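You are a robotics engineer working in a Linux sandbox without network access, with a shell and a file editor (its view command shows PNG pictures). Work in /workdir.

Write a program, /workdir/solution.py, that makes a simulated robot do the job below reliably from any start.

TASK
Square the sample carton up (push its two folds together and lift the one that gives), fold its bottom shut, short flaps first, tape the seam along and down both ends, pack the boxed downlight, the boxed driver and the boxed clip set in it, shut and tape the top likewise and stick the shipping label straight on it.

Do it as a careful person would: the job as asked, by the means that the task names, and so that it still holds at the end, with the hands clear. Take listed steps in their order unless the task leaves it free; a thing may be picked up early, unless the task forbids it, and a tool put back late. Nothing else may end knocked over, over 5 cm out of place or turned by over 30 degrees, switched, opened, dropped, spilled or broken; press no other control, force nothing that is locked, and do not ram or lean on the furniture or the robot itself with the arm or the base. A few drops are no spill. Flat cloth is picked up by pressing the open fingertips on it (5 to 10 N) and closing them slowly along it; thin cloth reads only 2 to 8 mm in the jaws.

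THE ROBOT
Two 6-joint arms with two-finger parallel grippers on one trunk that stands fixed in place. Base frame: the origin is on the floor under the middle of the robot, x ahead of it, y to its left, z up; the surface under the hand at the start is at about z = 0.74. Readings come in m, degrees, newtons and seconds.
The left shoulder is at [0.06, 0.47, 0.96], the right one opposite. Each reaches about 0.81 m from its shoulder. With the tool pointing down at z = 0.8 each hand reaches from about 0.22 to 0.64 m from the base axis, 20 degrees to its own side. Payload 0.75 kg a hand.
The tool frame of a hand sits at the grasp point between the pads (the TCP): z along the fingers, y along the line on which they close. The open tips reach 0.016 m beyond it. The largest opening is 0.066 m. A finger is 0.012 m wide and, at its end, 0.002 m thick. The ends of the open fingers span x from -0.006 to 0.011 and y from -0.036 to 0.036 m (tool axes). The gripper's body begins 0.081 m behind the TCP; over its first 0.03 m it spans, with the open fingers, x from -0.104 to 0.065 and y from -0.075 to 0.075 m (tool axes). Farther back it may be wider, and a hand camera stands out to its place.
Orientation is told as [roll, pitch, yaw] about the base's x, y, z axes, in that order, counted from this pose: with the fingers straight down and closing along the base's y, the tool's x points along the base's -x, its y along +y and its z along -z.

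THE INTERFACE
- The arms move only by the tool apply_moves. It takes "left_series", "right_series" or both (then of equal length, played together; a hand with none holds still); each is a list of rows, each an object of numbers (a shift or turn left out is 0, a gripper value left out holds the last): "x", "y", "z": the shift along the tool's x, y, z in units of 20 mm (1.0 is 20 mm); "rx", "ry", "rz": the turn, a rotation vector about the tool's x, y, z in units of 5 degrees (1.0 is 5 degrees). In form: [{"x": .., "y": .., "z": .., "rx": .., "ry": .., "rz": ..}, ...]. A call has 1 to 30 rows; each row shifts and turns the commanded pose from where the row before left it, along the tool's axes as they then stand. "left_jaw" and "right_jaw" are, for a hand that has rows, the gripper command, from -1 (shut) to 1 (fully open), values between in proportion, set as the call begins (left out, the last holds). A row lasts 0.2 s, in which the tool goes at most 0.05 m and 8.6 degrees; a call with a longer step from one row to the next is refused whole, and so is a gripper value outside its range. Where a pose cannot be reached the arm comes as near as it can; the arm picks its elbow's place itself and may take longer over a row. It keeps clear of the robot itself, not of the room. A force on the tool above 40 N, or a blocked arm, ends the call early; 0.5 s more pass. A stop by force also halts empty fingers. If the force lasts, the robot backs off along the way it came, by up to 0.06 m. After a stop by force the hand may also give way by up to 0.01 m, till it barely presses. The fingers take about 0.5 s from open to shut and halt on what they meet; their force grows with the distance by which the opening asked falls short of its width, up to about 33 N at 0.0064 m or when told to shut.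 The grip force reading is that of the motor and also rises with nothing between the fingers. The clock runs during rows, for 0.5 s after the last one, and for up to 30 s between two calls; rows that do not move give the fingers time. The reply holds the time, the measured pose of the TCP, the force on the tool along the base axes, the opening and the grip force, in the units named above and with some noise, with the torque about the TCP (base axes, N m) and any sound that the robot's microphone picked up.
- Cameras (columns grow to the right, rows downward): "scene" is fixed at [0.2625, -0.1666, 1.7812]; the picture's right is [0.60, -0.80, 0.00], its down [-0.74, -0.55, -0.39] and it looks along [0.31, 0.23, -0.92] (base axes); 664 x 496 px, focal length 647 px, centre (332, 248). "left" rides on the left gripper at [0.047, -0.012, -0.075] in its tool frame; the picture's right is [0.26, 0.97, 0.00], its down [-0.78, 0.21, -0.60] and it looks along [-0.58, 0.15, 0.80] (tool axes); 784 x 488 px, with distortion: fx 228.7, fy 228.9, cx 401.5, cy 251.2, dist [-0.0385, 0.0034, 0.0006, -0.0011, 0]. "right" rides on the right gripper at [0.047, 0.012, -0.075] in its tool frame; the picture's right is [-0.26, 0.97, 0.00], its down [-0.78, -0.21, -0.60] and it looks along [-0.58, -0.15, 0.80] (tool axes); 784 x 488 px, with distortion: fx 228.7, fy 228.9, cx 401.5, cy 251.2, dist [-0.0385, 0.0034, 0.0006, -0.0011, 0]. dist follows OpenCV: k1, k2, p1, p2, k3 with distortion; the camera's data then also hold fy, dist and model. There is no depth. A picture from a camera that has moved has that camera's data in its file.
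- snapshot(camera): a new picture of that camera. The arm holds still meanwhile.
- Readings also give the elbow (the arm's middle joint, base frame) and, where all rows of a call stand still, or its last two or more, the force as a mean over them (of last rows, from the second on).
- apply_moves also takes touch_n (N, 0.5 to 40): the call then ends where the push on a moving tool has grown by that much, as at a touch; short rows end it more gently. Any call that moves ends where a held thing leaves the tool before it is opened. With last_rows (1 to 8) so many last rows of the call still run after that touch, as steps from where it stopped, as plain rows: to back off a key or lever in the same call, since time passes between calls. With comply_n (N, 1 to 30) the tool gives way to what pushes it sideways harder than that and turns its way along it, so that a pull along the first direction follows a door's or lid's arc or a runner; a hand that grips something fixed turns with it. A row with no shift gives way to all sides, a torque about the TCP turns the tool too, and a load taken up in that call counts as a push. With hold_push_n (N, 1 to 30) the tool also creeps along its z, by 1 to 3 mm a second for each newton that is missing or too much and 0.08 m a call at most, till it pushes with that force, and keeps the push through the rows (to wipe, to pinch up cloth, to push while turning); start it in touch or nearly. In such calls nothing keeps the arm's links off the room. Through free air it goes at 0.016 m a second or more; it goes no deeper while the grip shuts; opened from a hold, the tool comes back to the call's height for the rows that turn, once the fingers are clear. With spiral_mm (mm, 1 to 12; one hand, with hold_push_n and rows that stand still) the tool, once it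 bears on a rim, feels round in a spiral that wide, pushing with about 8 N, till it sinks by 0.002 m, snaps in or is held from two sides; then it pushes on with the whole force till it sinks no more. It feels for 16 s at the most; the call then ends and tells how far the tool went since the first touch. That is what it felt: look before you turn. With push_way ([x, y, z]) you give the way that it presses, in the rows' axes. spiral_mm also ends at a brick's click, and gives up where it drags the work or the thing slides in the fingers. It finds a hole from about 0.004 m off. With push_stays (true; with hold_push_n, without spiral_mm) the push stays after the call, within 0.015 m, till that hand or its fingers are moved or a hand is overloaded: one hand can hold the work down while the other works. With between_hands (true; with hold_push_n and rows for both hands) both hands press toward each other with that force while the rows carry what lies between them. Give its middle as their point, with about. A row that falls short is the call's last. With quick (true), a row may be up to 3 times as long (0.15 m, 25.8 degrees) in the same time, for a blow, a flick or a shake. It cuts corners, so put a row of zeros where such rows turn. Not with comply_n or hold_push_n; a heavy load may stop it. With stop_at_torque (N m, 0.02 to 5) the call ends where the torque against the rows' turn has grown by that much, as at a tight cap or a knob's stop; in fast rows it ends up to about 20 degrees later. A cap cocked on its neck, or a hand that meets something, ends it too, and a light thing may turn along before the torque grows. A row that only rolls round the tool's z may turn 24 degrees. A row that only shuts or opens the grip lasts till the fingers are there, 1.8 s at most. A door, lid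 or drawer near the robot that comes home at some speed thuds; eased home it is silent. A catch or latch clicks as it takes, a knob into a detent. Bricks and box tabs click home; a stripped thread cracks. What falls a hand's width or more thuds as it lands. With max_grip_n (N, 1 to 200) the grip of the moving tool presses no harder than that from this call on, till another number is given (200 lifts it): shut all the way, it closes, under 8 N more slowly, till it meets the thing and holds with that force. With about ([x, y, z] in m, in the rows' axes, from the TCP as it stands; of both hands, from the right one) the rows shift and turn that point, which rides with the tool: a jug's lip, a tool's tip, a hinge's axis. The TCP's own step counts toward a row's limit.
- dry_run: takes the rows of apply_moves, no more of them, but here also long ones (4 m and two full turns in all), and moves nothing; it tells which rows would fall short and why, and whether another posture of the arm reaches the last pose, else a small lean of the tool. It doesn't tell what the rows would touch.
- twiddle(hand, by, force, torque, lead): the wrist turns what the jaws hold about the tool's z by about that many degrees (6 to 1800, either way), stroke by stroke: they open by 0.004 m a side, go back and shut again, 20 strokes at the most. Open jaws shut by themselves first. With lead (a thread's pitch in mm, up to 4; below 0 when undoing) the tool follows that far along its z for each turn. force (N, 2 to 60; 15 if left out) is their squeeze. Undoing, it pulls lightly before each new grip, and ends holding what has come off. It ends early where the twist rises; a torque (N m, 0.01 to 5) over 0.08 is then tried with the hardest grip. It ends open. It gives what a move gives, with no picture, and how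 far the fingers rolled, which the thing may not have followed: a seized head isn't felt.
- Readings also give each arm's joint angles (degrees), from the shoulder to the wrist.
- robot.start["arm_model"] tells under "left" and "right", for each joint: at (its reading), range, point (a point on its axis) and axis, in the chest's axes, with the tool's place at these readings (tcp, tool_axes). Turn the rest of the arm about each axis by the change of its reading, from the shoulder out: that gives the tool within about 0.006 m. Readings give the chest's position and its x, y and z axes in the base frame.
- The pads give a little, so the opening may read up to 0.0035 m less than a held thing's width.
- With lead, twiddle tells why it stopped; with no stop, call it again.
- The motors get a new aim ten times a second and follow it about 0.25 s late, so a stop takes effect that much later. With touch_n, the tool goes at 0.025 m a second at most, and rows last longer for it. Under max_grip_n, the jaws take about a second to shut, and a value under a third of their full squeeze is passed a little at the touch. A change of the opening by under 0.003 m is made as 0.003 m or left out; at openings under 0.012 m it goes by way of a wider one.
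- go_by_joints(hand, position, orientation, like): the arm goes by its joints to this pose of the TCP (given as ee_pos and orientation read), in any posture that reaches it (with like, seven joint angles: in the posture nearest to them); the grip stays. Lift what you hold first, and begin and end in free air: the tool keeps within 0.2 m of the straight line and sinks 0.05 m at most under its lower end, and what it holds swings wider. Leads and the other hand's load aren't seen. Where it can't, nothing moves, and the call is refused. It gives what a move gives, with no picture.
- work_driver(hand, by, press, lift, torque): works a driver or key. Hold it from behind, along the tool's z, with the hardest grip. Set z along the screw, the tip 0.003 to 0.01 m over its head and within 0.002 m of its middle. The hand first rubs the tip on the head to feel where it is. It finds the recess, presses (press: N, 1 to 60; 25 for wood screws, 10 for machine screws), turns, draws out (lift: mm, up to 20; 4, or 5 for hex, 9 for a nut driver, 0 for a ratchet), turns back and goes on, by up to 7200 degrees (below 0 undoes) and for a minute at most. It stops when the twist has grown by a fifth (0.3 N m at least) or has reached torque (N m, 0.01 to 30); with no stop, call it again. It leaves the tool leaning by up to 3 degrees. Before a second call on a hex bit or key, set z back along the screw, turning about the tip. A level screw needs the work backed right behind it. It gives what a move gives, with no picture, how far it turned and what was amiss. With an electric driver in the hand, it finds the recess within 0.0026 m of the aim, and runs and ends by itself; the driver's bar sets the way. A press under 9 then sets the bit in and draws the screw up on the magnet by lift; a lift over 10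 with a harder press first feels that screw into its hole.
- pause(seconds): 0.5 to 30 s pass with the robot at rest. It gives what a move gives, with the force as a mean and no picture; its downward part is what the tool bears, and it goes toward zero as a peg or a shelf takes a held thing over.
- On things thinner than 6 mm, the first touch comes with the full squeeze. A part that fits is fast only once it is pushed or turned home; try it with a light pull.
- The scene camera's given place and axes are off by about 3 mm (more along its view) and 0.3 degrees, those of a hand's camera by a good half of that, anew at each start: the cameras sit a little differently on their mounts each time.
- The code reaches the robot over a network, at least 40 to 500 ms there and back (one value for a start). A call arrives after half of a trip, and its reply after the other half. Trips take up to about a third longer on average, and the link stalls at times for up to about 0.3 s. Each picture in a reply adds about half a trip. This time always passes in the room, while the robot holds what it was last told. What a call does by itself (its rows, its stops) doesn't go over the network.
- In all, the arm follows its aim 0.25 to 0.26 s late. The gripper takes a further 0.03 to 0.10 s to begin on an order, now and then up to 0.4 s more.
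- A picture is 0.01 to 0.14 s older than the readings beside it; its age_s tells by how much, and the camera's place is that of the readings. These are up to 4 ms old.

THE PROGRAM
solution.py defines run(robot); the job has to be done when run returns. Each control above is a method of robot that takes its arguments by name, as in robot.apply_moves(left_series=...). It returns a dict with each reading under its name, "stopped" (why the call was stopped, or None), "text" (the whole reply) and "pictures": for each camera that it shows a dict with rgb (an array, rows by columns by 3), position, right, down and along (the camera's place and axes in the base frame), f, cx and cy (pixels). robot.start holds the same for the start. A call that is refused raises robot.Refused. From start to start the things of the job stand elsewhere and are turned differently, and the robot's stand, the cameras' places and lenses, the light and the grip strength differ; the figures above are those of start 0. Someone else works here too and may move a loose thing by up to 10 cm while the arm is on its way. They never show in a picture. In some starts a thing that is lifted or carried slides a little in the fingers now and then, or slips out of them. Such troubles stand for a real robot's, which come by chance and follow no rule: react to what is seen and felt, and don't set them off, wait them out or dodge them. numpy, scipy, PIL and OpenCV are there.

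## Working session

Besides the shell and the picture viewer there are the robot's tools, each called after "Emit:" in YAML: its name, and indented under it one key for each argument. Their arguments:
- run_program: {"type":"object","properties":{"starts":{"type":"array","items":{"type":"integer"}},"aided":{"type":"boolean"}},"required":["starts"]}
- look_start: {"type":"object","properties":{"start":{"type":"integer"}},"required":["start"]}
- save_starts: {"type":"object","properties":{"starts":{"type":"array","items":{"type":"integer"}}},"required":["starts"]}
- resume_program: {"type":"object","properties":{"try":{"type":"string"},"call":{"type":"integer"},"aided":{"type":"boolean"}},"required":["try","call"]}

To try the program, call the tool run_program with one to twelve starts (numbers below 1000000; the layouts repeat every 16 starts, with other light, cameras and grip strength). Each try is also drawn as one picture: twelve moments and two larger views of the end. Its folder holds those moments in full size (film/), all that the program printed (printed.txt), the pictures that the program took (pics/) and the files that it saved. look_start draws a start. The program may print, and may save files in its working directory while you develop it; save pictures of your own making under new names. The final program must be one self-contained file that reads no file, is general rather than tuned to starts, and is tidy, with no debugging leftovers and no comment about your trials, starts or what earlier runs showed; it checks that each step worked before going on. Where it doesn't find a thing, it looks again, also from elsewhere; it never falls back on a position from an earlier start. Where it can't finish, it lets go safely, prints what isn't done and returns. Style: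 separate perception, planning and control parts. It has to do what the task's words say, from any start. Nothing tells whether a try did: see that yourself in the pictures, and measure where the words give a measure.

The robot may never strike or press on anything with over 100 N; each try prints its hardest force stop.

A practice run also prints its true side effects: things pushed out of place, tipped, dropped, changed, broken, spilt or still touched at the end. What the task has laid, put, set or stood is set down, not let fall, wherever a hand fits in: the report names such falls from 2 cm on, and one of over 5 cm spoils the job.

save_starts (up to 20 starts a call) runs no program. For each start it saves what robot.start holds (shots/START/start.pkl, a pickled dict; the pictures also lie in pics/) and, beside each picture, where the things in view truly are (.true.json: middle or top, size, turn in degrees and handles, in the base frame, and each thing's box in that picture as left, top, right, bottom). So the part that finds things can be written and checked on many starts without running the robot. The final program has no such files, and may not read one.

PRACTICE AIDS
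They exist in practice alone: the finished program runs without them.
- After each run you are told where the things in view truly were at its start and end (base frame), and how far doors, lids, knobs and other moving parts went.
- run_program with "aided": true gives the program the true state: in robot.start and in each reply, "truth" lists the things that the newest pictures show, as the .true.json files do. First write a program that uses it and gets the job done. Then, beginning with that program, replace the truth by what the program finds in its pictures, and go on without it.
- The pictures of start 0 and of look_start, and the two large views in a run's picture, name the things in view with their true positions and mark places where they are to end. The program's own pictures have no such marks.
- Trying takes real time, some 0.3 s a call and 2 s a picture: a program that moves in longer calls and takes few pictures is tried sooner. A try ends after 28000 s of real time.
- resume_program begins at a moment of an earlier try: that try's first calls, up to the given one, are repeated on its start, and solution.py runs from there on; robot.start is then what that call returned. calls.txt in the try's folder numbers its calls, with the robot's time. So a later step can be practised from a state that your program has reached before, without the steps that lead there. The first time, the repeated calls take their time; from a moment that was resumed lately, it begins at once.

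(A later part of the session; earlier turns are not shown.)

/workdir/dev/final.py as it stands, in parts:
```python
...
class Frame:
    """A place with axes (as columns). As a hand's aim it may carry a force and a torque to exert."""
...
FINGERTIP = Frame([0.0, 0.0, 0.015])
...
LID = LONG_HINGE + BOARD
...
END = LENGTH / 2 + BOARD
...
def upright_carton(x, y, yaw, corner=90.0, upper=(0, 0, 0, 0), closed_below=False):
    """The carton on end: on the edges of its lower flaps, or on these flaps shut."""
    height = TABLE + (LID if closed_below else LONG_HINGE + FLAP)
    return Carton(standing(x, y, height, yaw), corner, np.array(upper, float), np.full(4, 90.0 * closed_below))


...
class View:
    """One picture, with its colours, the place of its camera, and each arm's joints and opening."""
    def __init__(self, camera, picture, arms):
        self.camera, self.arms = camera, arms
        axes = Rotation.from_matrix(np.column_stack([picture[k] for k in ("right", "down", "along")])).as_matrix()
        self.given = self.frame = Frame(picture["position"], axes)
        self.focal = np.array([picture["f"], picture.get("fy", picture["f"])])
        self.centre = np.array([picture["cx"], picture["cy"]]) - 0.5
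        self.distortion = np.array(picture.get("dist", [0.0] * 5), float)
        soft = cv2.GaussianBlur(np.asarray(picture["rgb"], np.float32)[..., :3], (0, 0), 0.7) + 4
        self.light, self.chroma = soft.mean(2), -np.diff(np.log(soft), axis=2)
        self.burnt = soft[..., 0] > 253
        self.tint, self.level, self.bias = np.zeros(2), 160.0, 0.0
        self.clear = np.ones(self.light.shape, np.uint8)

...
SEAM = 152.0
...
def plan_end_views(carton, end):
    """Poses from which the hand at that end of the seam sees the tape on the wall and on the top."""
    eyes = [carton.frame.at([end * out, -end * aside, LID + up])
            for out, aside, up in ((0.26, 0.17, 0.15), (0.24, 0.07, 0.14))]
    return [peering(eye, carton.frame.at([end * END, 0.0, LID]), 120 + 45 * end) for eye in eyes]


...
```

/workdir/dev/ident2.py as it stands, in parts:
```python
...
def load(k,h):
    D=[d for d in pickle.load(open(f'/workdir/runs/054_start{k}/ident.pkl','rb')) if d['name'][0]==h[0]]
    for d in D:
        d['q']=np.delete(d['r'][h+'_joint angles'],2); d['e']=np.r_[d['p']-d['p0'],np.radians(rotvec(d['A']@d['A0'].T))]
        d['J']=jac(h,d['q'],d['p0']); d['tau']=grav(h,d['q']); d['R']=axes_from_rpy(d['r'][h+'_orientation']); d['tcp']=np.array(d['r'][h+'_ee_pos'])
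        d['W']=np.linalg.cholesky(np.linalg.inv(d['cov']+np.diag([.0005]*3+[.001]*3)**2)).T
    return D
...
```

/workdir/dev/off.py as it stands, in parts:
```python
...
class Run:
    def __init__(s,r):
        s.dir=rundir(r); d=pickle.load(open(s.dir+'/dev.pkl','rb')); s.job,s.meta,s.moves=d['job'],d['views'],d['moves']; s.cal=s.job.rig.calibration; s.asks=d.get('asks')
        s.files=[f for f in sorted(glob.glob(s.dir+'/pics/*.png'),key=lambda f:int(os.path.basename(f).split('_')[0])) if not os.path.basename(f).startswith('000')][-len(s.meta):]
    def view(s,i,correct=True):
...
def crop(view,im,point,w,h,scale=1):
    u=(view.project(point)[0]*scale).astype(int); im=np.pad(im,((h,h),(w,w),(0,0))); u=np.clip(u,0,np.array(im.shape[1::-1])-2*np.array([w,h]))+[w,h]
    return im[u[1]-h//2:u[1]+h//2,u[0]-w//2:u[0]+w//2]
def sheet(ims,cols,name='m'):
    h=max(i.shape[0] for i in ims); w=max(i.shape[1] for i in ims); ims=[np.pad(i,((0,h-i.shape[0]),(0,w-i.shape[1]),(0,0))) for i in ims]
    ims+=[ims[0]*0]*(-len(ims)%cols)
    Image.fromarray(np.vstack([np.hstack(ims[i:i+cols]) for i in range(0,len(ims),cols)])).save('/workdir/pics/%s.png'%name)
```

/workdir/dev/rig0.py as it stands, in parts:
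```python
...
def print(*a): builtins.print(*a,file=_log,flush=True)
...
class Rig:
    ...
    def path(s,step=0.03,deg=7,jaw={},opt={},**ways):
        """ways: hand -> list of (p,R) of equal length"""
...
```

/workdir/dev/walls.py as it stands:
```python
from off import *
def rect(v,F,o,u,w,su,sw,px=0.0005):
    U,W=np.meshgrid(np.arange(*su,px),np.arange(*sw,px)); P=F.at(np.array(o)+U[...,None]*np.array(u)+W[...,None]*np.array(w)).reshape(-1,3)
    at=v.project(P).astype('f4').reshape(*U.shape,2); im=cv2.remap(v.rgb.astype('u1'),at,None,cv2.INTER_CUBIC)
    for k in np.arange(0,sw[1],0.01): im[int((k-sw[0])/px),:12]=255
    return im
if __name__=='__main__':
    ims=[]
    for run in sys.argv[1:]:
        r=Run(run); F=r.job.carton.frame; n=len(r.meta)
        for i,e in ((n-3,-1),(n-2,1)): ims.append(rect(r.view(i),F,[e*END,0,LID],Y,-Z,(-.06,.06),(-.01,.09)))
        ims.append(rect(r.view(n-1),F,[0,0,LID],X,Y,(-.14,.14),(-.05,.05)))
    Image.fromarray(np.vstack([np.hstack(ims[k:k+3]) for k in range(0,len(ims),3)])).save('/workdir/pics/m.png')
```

View /workdir/pics/m.png

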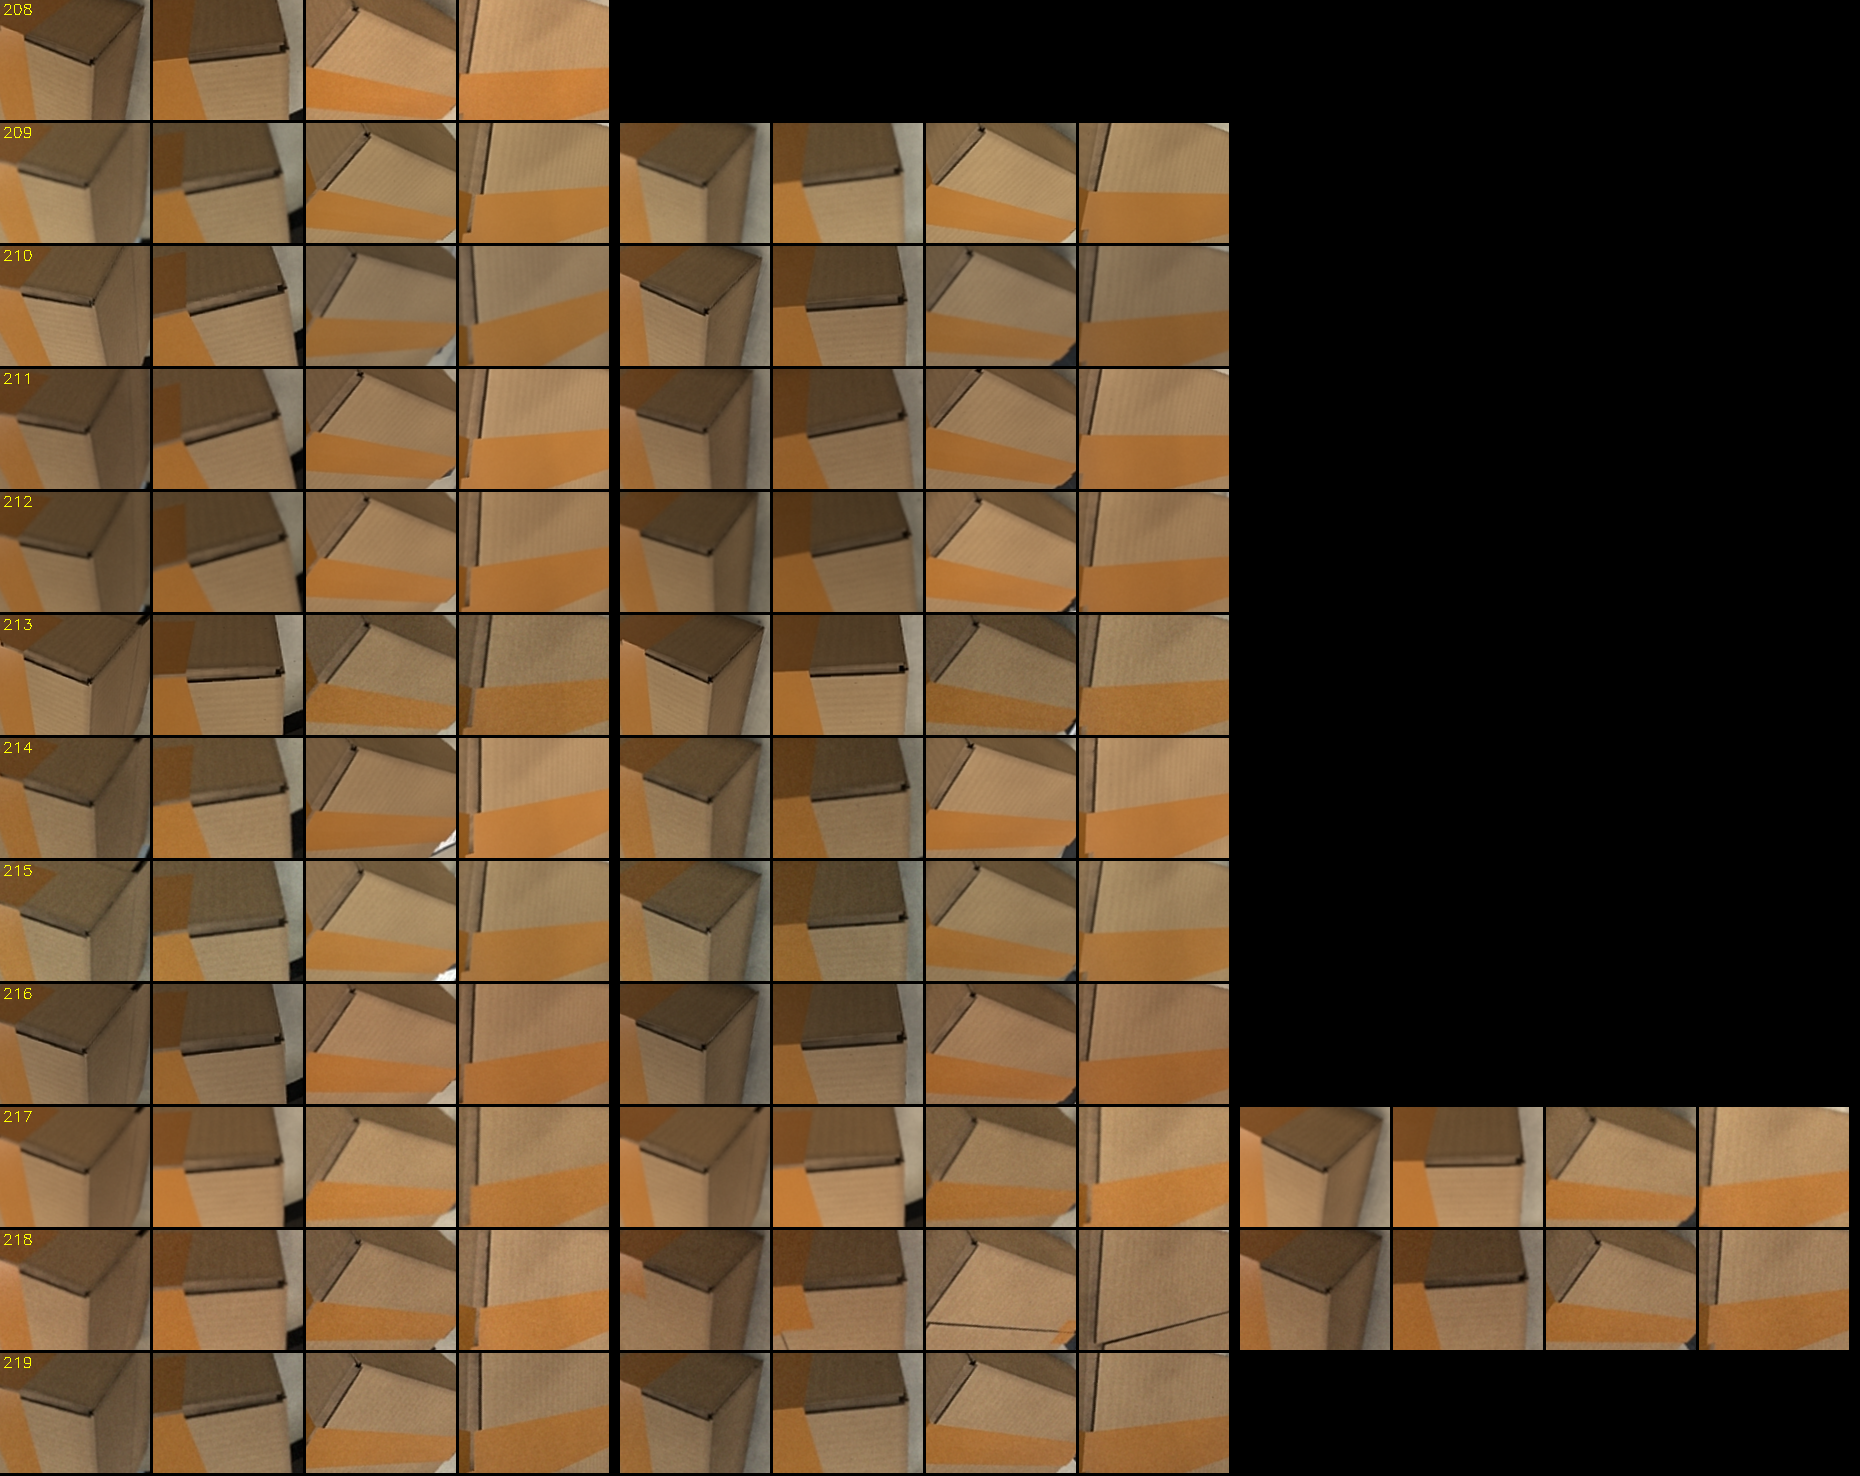

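```bash
cd /workdir; grep -n "def rect" -A9 dev/walls.py; grep -n "CAMERA_PLACE\|CAMERA_AXES\|^FINGERTIP" dev/src/*.py | head; sed -n '/^def bare_parts/,/^def \|^# ==/p' dev/src/30_perception.py; grep -n "^SEAM_PARTS\|^TAPED" -A4 dev/src/*.py | head -12; sed -n '/def seal/,/def plan_gun_lift/p;/def tape_seam/,/def pack/p' dev/src/60_job.py | grep -v "#dev"
```

```text
2:def rect(v,F,o,u,w,su,sw,px=0.0005):
3-    U,W=np.meshgrid(np.arange(*su,px),np.arange(*sw,px)); P=F.at(np.array(o)+U[...,None]*np.array(u)+W[...,None]*np.array(w)).reshape(-1,3)
4-    at=v.project(P).astype('f4').reshape(*U.shape,2); im=cv2.remap(v.rgb.astype('u1'),at,None,cv2.INTER_CUBIC)
5-    for k in np.arange(0,sw[1],0.01): im[int((k-sw[0])/px),:12]=255
6-    return im
7-if __name__=='__main__':
8-    ims=[]
9-    for run in sys.argv[1:]:
10-        r=Run(run); F=r.job.carton.frame; n=len(r.meta)
11-        for i,e in ((n-3,-1),(n-2,1)): ims.append(rect(r.view(i),F,[e*END,0,LID],Y,-Z,(-.06,.06),(-.01,.09)))
dev/src/20_shapes.py:13:FINGERTIP = Frame([0.0, 0.0, 0.015])
dev/src/40_planning.py:9:CAMERA_PLACE = np.array([0.047, 0.0, -0.075])
dev/src/40_planning.py:54:    return Frame(eye - axes @ CAMERA_PLACE, axes) @ FINGERTIP
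def bare_parts(views, carton, screen):
    """The parts of the seam with a spot that is seen to be hardly more orange than the card beside it."""
    def orange(view, spots, aside):
        across = [carton.frame.at(spots + y * Y) for y in np.r_[aside, np.negative(aside)]]
        return np.ma.median(np.ma.stack([shown_at(view, view.chroma.sum(2), points, screen) for points in across]), 0)

    def contrasts(spots):
        seen = [orange(view, spots, (0.006, 0.012)) - orange(view, spots, (0.04, 0.05)) for view in views]
        return np.ma.median(np.ma.stack(seen), 0)

    DEV.log("   seam", *[(contrasts(seam_spots(part)) * 100).filled(-99).astype(int) for part in SEAM_PARTS])  #dev
    return [part for part in SEAM_PARTS if (contrasts(seam_spots(part)) < 0.18).filled(False).any()]


HELD_GUN_COLOURS = [GLOSSY_RED, HUB, HUB, TAPE]


def held_gun_parts(frame):
dev/src/20_shapes.py:99:SEAM_PARTS = FAR_END, TOP, NEAR_END = -1, 0, 1
dev/src/20_shapes.py-100-
dev/src/20_shapes.py-101-
dev/src/20_shapes.py-102-@dataclass
dev/src/20_shapes.py-103-class Carton:
    def seal(self):
        """Shuts the long flaps and tapes them, and tapes again what is then seen to be bare."""
        if min(self.carton.upper[LONG]) < SHUT:
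            self.fold_long_flaps()
        bare = self.see_seam() if self.left.parked else SEAM_PARTS
        for torque in WALL_TORQUES:
            if bare:
                self.tape_seam(bare, torque)
                bare = self.see_seam()
        if bare:
            print("Not done: some of a seam is still bare")

    def plan_gun_lift(self):
    def tape_seam(self, parts, torque):
        """Runs the gun up the far end, along the top and down the near end, but past ends that are not named."""
        rig = self.rig
        if self.left.parked:
            self.hold_seam()
        try:
            self.persist(self.take_gun, ("right",))
        finally:
            self.expected = [self.carton.with_flaps(90, 90, *long) for long in ((90, 90), (45, 90), (90, 45), (45, 45))]
        frame = self.carton.frame
        rig.move(right=[frame @ on_wall(FAR_END, 0.03, gap=0.04)])
        if FAR_END in parts:
            rig.move(right=[frame @ on_wall(FAR_END, WALL_STARTS[FAR_END], gap=0.015)])
            self.tape_wall(FAR_END, torque)
        self.tape_top()
        if NEAR_END in parts:
            rig.move(left=[self.left.aim.pushing(-18 * Z)], speed=0.03)
            round_edge = ((0.018, 0.005), (0.0, 0.015), (WALL_STARTS[NEAR_END], 0.015))
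            rig.move(right=[frame @ on_wall(NEAR_END, z, gap=gap) for z, gap in round_edge], speed=0.08)
            self.tape_wall(NEAR_END, torque)
        rig.move(right=[frame @ plan_leaving_seam()[0]], speed=0.08)
        rig.move(left=[frame @ holding_aside(up=up) for up in (0.0, 0.06)])
        self.park("left")
        with suppress(Trouble):
            self.persist(self.return_gun, ("right",))

    # ---- packing

    def pack(self, name):
```

```bash
cd /workdir; cat > dev/ends.py <<'E'
"""ends.py RUN start,start,... : rectified end walls after each taping, from an unaided run; ticks every cm below the top"""
from walls import *
def pics(d):
    F=sorted(glob.glob(d+'/pics/*.png'),key=lambda f:int(os.path.basename(f).split('_')[0]))
    return [(f,os.path.basename(f)[:-4].split('_')[1],json.load(open(f[:-4]+'.json'))) for f in F]
def ends(d):
    P=pics(d); out=[]
    for i in range(len(P)-4):
        q=P[i:i+4]; z=[j['position'][2] for _,_,j in q]
        if [c for _,c,_ in q]==['right','right','left','left'] and np.ptp(z)<0.05 and 0.94<np.mean(z)<1.11: out.append(q)
    return out
def mount(h):
    s=1 if h=='left' else -1
    return Frame([0.047,-0.012*s,-0.075],Rotation.from_matrix(np.column_stack([[0.26*s,0.97,0],[-0.78,0.21*s,-0.6],[-0.58,0.15*s,0.8]])).as_matrix())
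C=upright_carton(0.35,-0.1,SEAM,90,[90]*4,True)
def wall(f,h,j,k):
    j=dict(j,rgb=np.array(Image.open(f))[...,:3]); v=View(h,j,{}); e=FAR_END if h=='right' else NEAR_END
    v.frame=plan_end_views(C,e)[k]@Frame(-FINGERTIP.origin)@mount(h)
    im=rect(v,C.frame,[e*END,0,LID],Y,-Z,(-.055,.055),(-.015,.085),0.0008).astype(float)
    return np.clip(im*150/np.median(im[40:,:,0]),0,255).astype('u1')
if __name__=='__main__':
    rows=[]
    for s in sys.argv[2].split(','):
        E=ends('/workdir/runs/%s_start%s'%(sys.argv[1],s)); print(s,[os.path.basename(q[0][0]) for q in E])
        row=[np.pad(wall(*q[k],1),((0,3),(0,3+8*(k==3)),(0,0))) for q in E for k in (1,3)]
        if row:
            row=np.hstack(row).copy(); cv2.putText(row,s,(16,14),0,0.5,(255,255,255),1); rows.append(row)
    sheet(rows,2)
E
./py dev/ends.py 105 208,209,210,211,212,213,214,215,216,217,218,219
```

```text
208 ['772_right.png']
209 ['424_right.png', '807_right.png']
210 ['463_right.png', '827_right.png']
211 ['408_right.png', '775_right.png']
212 ['471_right.png', '853_right.png']
213 ['420_right.png', '818_right.png']
214 ['460_right.png', '844_right.png']
215 ['474_right.png', '826_right.png']
216 ['460_right.png', '844_right.png']
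217 ['420_right.png', '549_right.png', '904_right.png']
218 ['466_right.png', '863_right.png', '978_right.png']
219 ['416_right.png', '778_right.png']
```

View /workdir/pics/m.png

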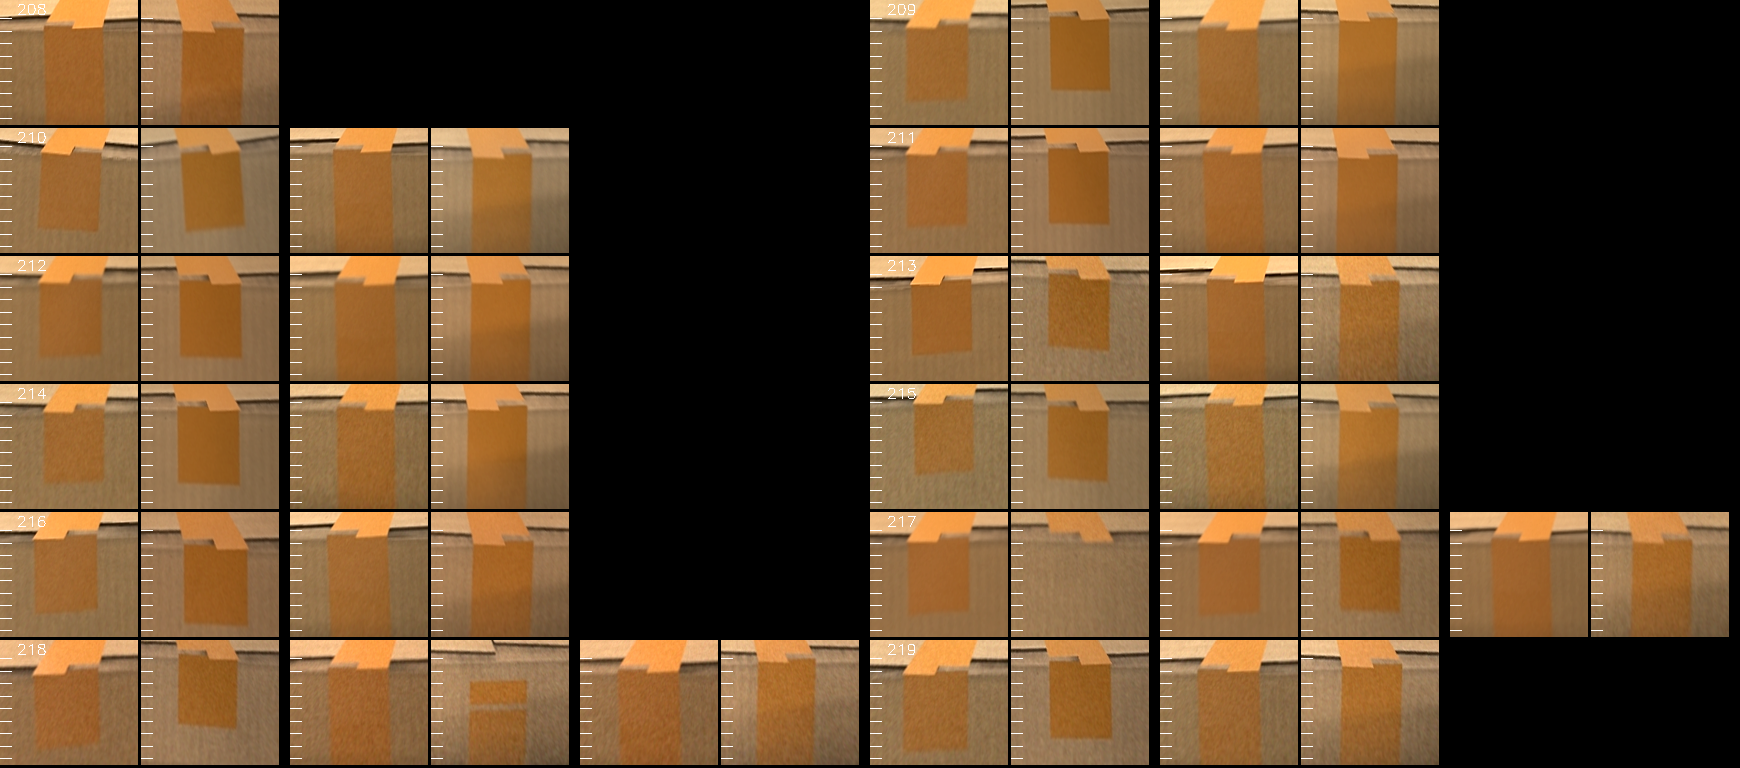

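```bash
cd /workdir; cat > dev/tops.py <<'E'
"""tops.py RUN start,... : the carton in the scene camera after the bottom's taping, after packing and at the end"""
from ends import *
def cut(f,j,p,size=(200,170)):
    v=View('scene',dict(j,rgb=np.array(Image.open(f))[...,:3]),{})
    return crop(v,cv2.resize(v.rgb.astype('u1'),None,fx=1.1,fy=1.1,interpolation=cv2.INTER_CUBIC),np.array(p),*size,1.1)
rows=[]
for s in sys.argv[2].split(','):
    d='/workdir/runs/%s_start%s'%(sys.argv[1],s); P=pics(d); S=[(int(os.path.basename(f).split('_')[0]),f,j) for f,c,j in P if c=='scene']
    E=[int(os.path.basename(q[0][0]).split('_')[0]) for q in ends(d) if q[0][2]['position'][2]>1.03]
    ims=[]
    if E: _,f,j=[x for x in S if x[0]<E[-1]][-1]; ims.append(cut(f,j,[0.375,-0.06,0.92]))
    else: ims.append(np.zeros((170,200,3),'u1'))
    _,f,j=S[-1]; ims.append(cut(f,j,[0.35,-0.11,0.83]))
    row=np.pad(np.hstack(ims),((0,3),(0,6),(0,0))).copy(); cv2.putText(row,s,(2,14),0,0.5,(255,255,0),1); rows.append(row)
sheet(rows,3)
E
./py dev/tops.py 105 208,209,210,211,212,213,214,215,216,217,218,219; ./py - <<'E'
from ends import *
P=pics('/workdir/runs/105_start208')
print([(os.path.basename(f)[:-4],round(j['position'][2],2)) for f,c,j in P if 395<int(os.path.basename(f).split('_')[0])<450])
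E
for s in 209 216 218; do grep -n "stopped\|held" runs/105_start$s/calls.txt | cut -c1-200; done; sed -n 300,305p runs/105_start209/calls.txt
```

```text
[('396_scene', 2.1), ('408_scene', 2.1), ('409_left', 1.23), ('410_right', 1.23), ('411_scene', 2.1), ('412_left', 1.23), ('413_right', 1.23), ('416_right', 1.07), ('421_left', 1.09), ('424_left', 1.08), ('445_scene', 2.1), ('446_left', 1.23), ('447_right', 1.23), ('448_scene', 2.1), ('449_left', 1.23)]
300 693.9 s apply_moves
301 695.4 s apply_moves
302 696.9 s pause
303 697.0 s snapshot
304 697.2 s snapshot
305 700.4 s apply_moves
```

View /workdir/pics/m.png

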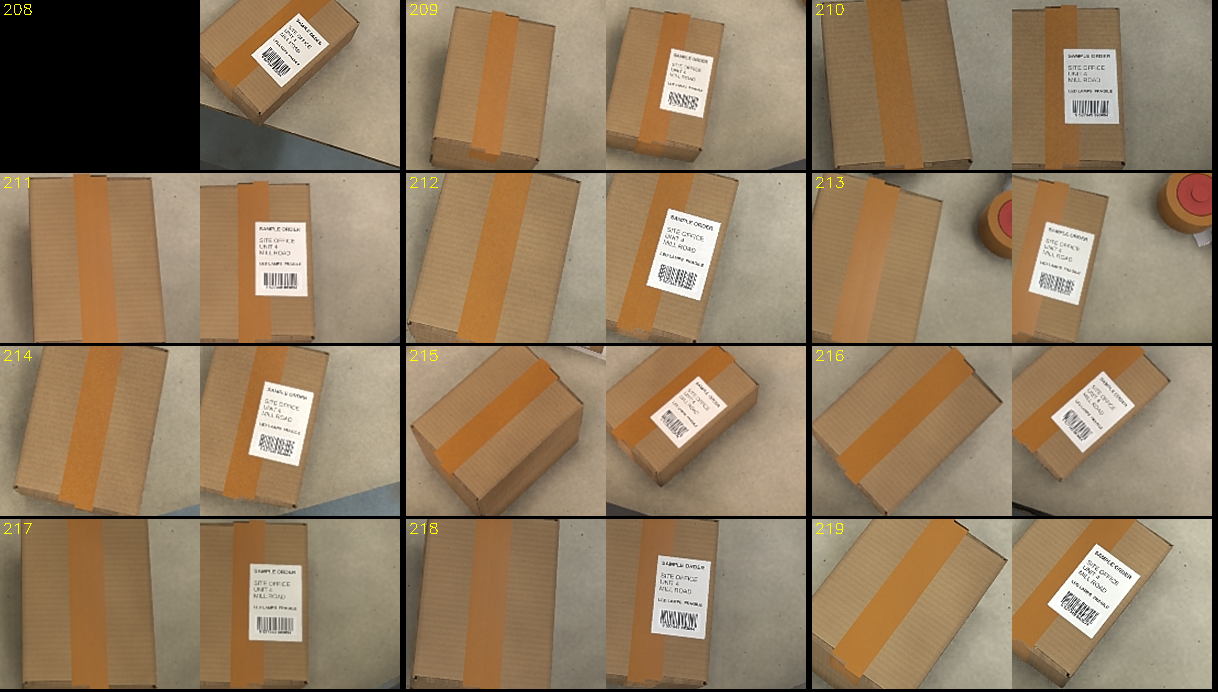

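```bash
cd /workdir; cat > dev/scenes.py <<'E'
"""scenes.py RUN_startN lo hi [camera] [cols]: contact sheet"""
from ends import *
d='/workdir/runs/'+sys.argv[1]; lo,hi=int(sys.argv[2]),int(sys.argv[3]); cams=(sys.argv[4] if len(sys.argv)>4 else 'scene').split(',')
ims=[]
for f,c,j in pics(d):
    n=int(os.path.basename(f).split('_')[0])
    if lo<=n<=hi and c in cams:
        im=cv2.resize(np.array(Image.open(f))[...,:3],(240,180) if c=='scene' else (289,180),interpolation=cv2.INTER_AREA); cv2.putText(im,str(n),(2,14),0,0.5,(255,255,0),1); ims.append(im)
print(len(ims)); sheet(ims,int(sys.argv[5]) if len(sys.argv)>5 else 6)
E
./py - <<'E'
from ends import *
P={os.path.basename(f)[:-4]:(f,c,j) for f,c,j in pics('/workdir/runs/105_start208')}
ims=[wall(*P['416_right'],0),wall(*P['416_right'],1),wall(*P['424_left'],1),cv2.resize(np.array(Image.open(P['411_scene'][0]))[...,:3],(332,248))]
sheet(ims,4,'m2')
E
./py dev/scenes.py 105_start209 0 620
```

```text
52
```

View /workdir/pics/m2.png

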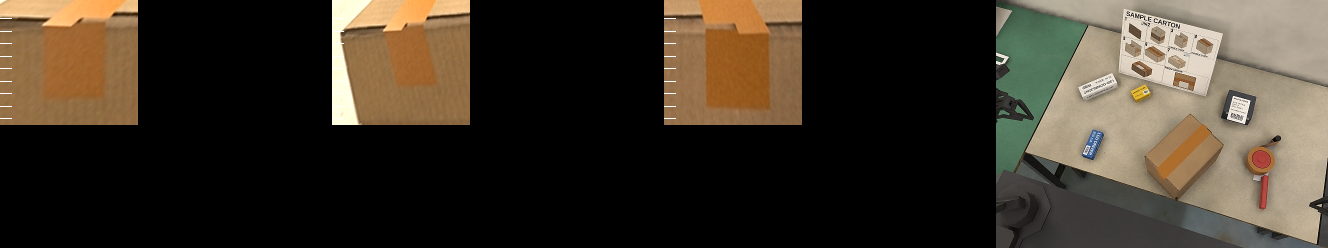

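View /workdir/pics/m.png

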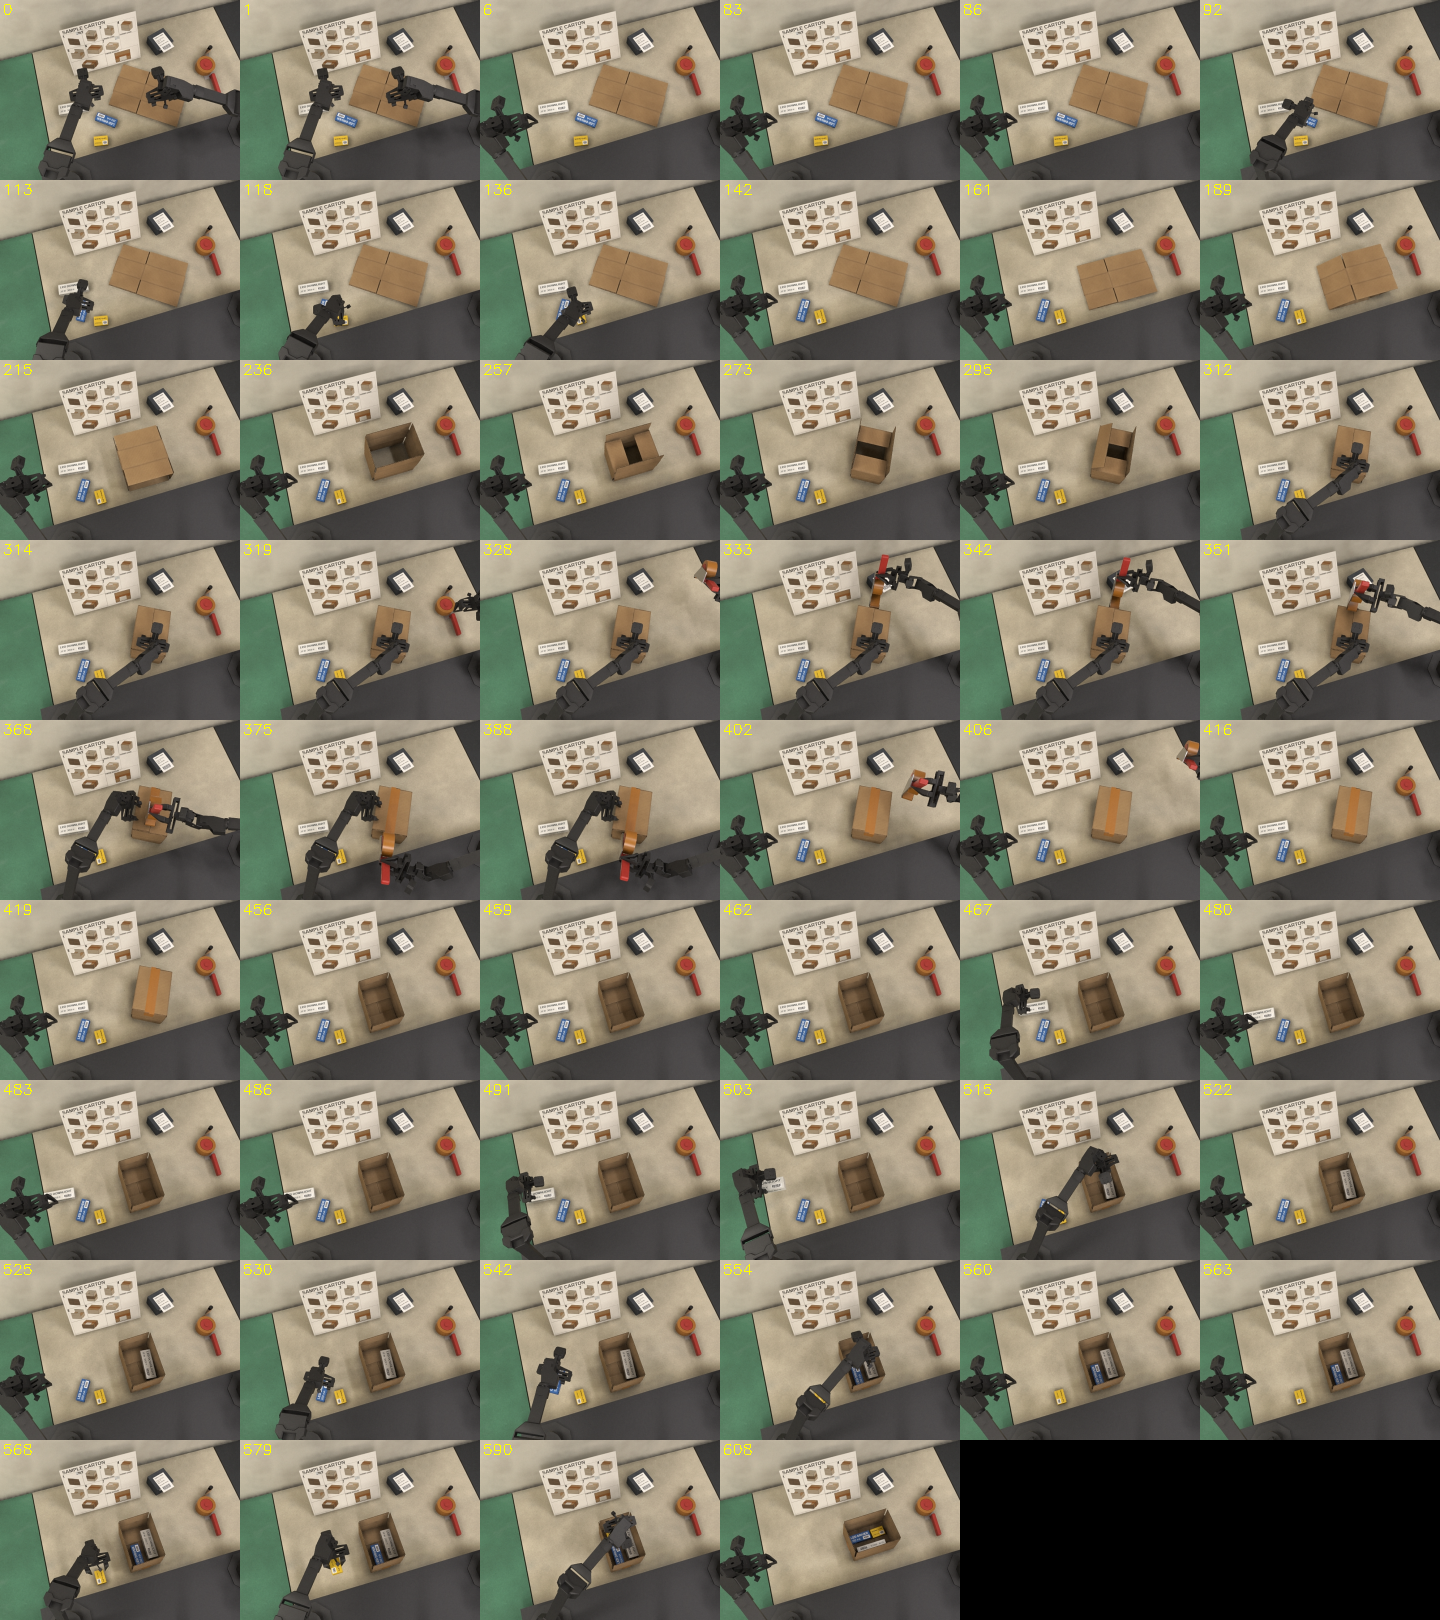

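```bash
cd /workdir; ./py dev/scenes.py 105_start216 80 640 scene 7; cp pics/m.png pics/m2.png; ./py dev/scenes.py 105_start218 740 860 scene,right 6; sed -n '/def pick_box/,/def slide_flat/p' dev/src/60_job.py | grep -v "#dev"
```

```text
50
26
    def pick_box(self, hand, name, grip):
        rig, arm, known = self.rig, self.rig.arms[hand], self.scene.boxes[name]
        self.approach(hand, [hover_over(known.frame @ grip), known.frame @ grip], WIDEST)
        box = self.see_box(name, rig.look_around(hand))
        if not is_near(known.frame, box.frame, 0.012, 10):
            raise Trouble(f"the {name} has been moved")
        tips = box.frame @ grip
        rig.move(**{hand: [hover_over(tips), tips.shifted(-0.035 * tips.axes[:, 2])]}, settle=True)
        rig.move(**{hand: [tips]}, speed=0.06, settle=True)
        rig.grip(hand, 0.0)
        arm.load, self.box_grip = name, aligned(grip)
        rig.move(**{hand: [hover_over(tips)]})
        if abs(arm.opening - box.size[1]) > 0.006:
            raise Trouble(f"the {name} is not in the hand")

    def set_down(self, hand, spot, above=0.0):
        """Carries the box that a hand holds to a spot, and sets it down there."""
        rig, arm, tips = self.rig, self.rig.arms[hand], spot.frame @ self.box_grip
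        way = carrying(hand, arm.aim, hover_over(tips).shifted(above * Z), spot.size, self.box_grip)
        rig.move(**{hand: way + [tips.shifted(0.015 * Z)]}, settle=True)
        rig.move(**{hand: [tips.shifted(0.001 * Z)]}, speed=0.04)
        rig.grip(hand, WIDEST)
        self.scene.boxes[arm.load] = spot
        arm.unload()
        rig.move(**{hand: [hover_over(tips)]})

    def slide_flat_carton(self, start, goal):
```

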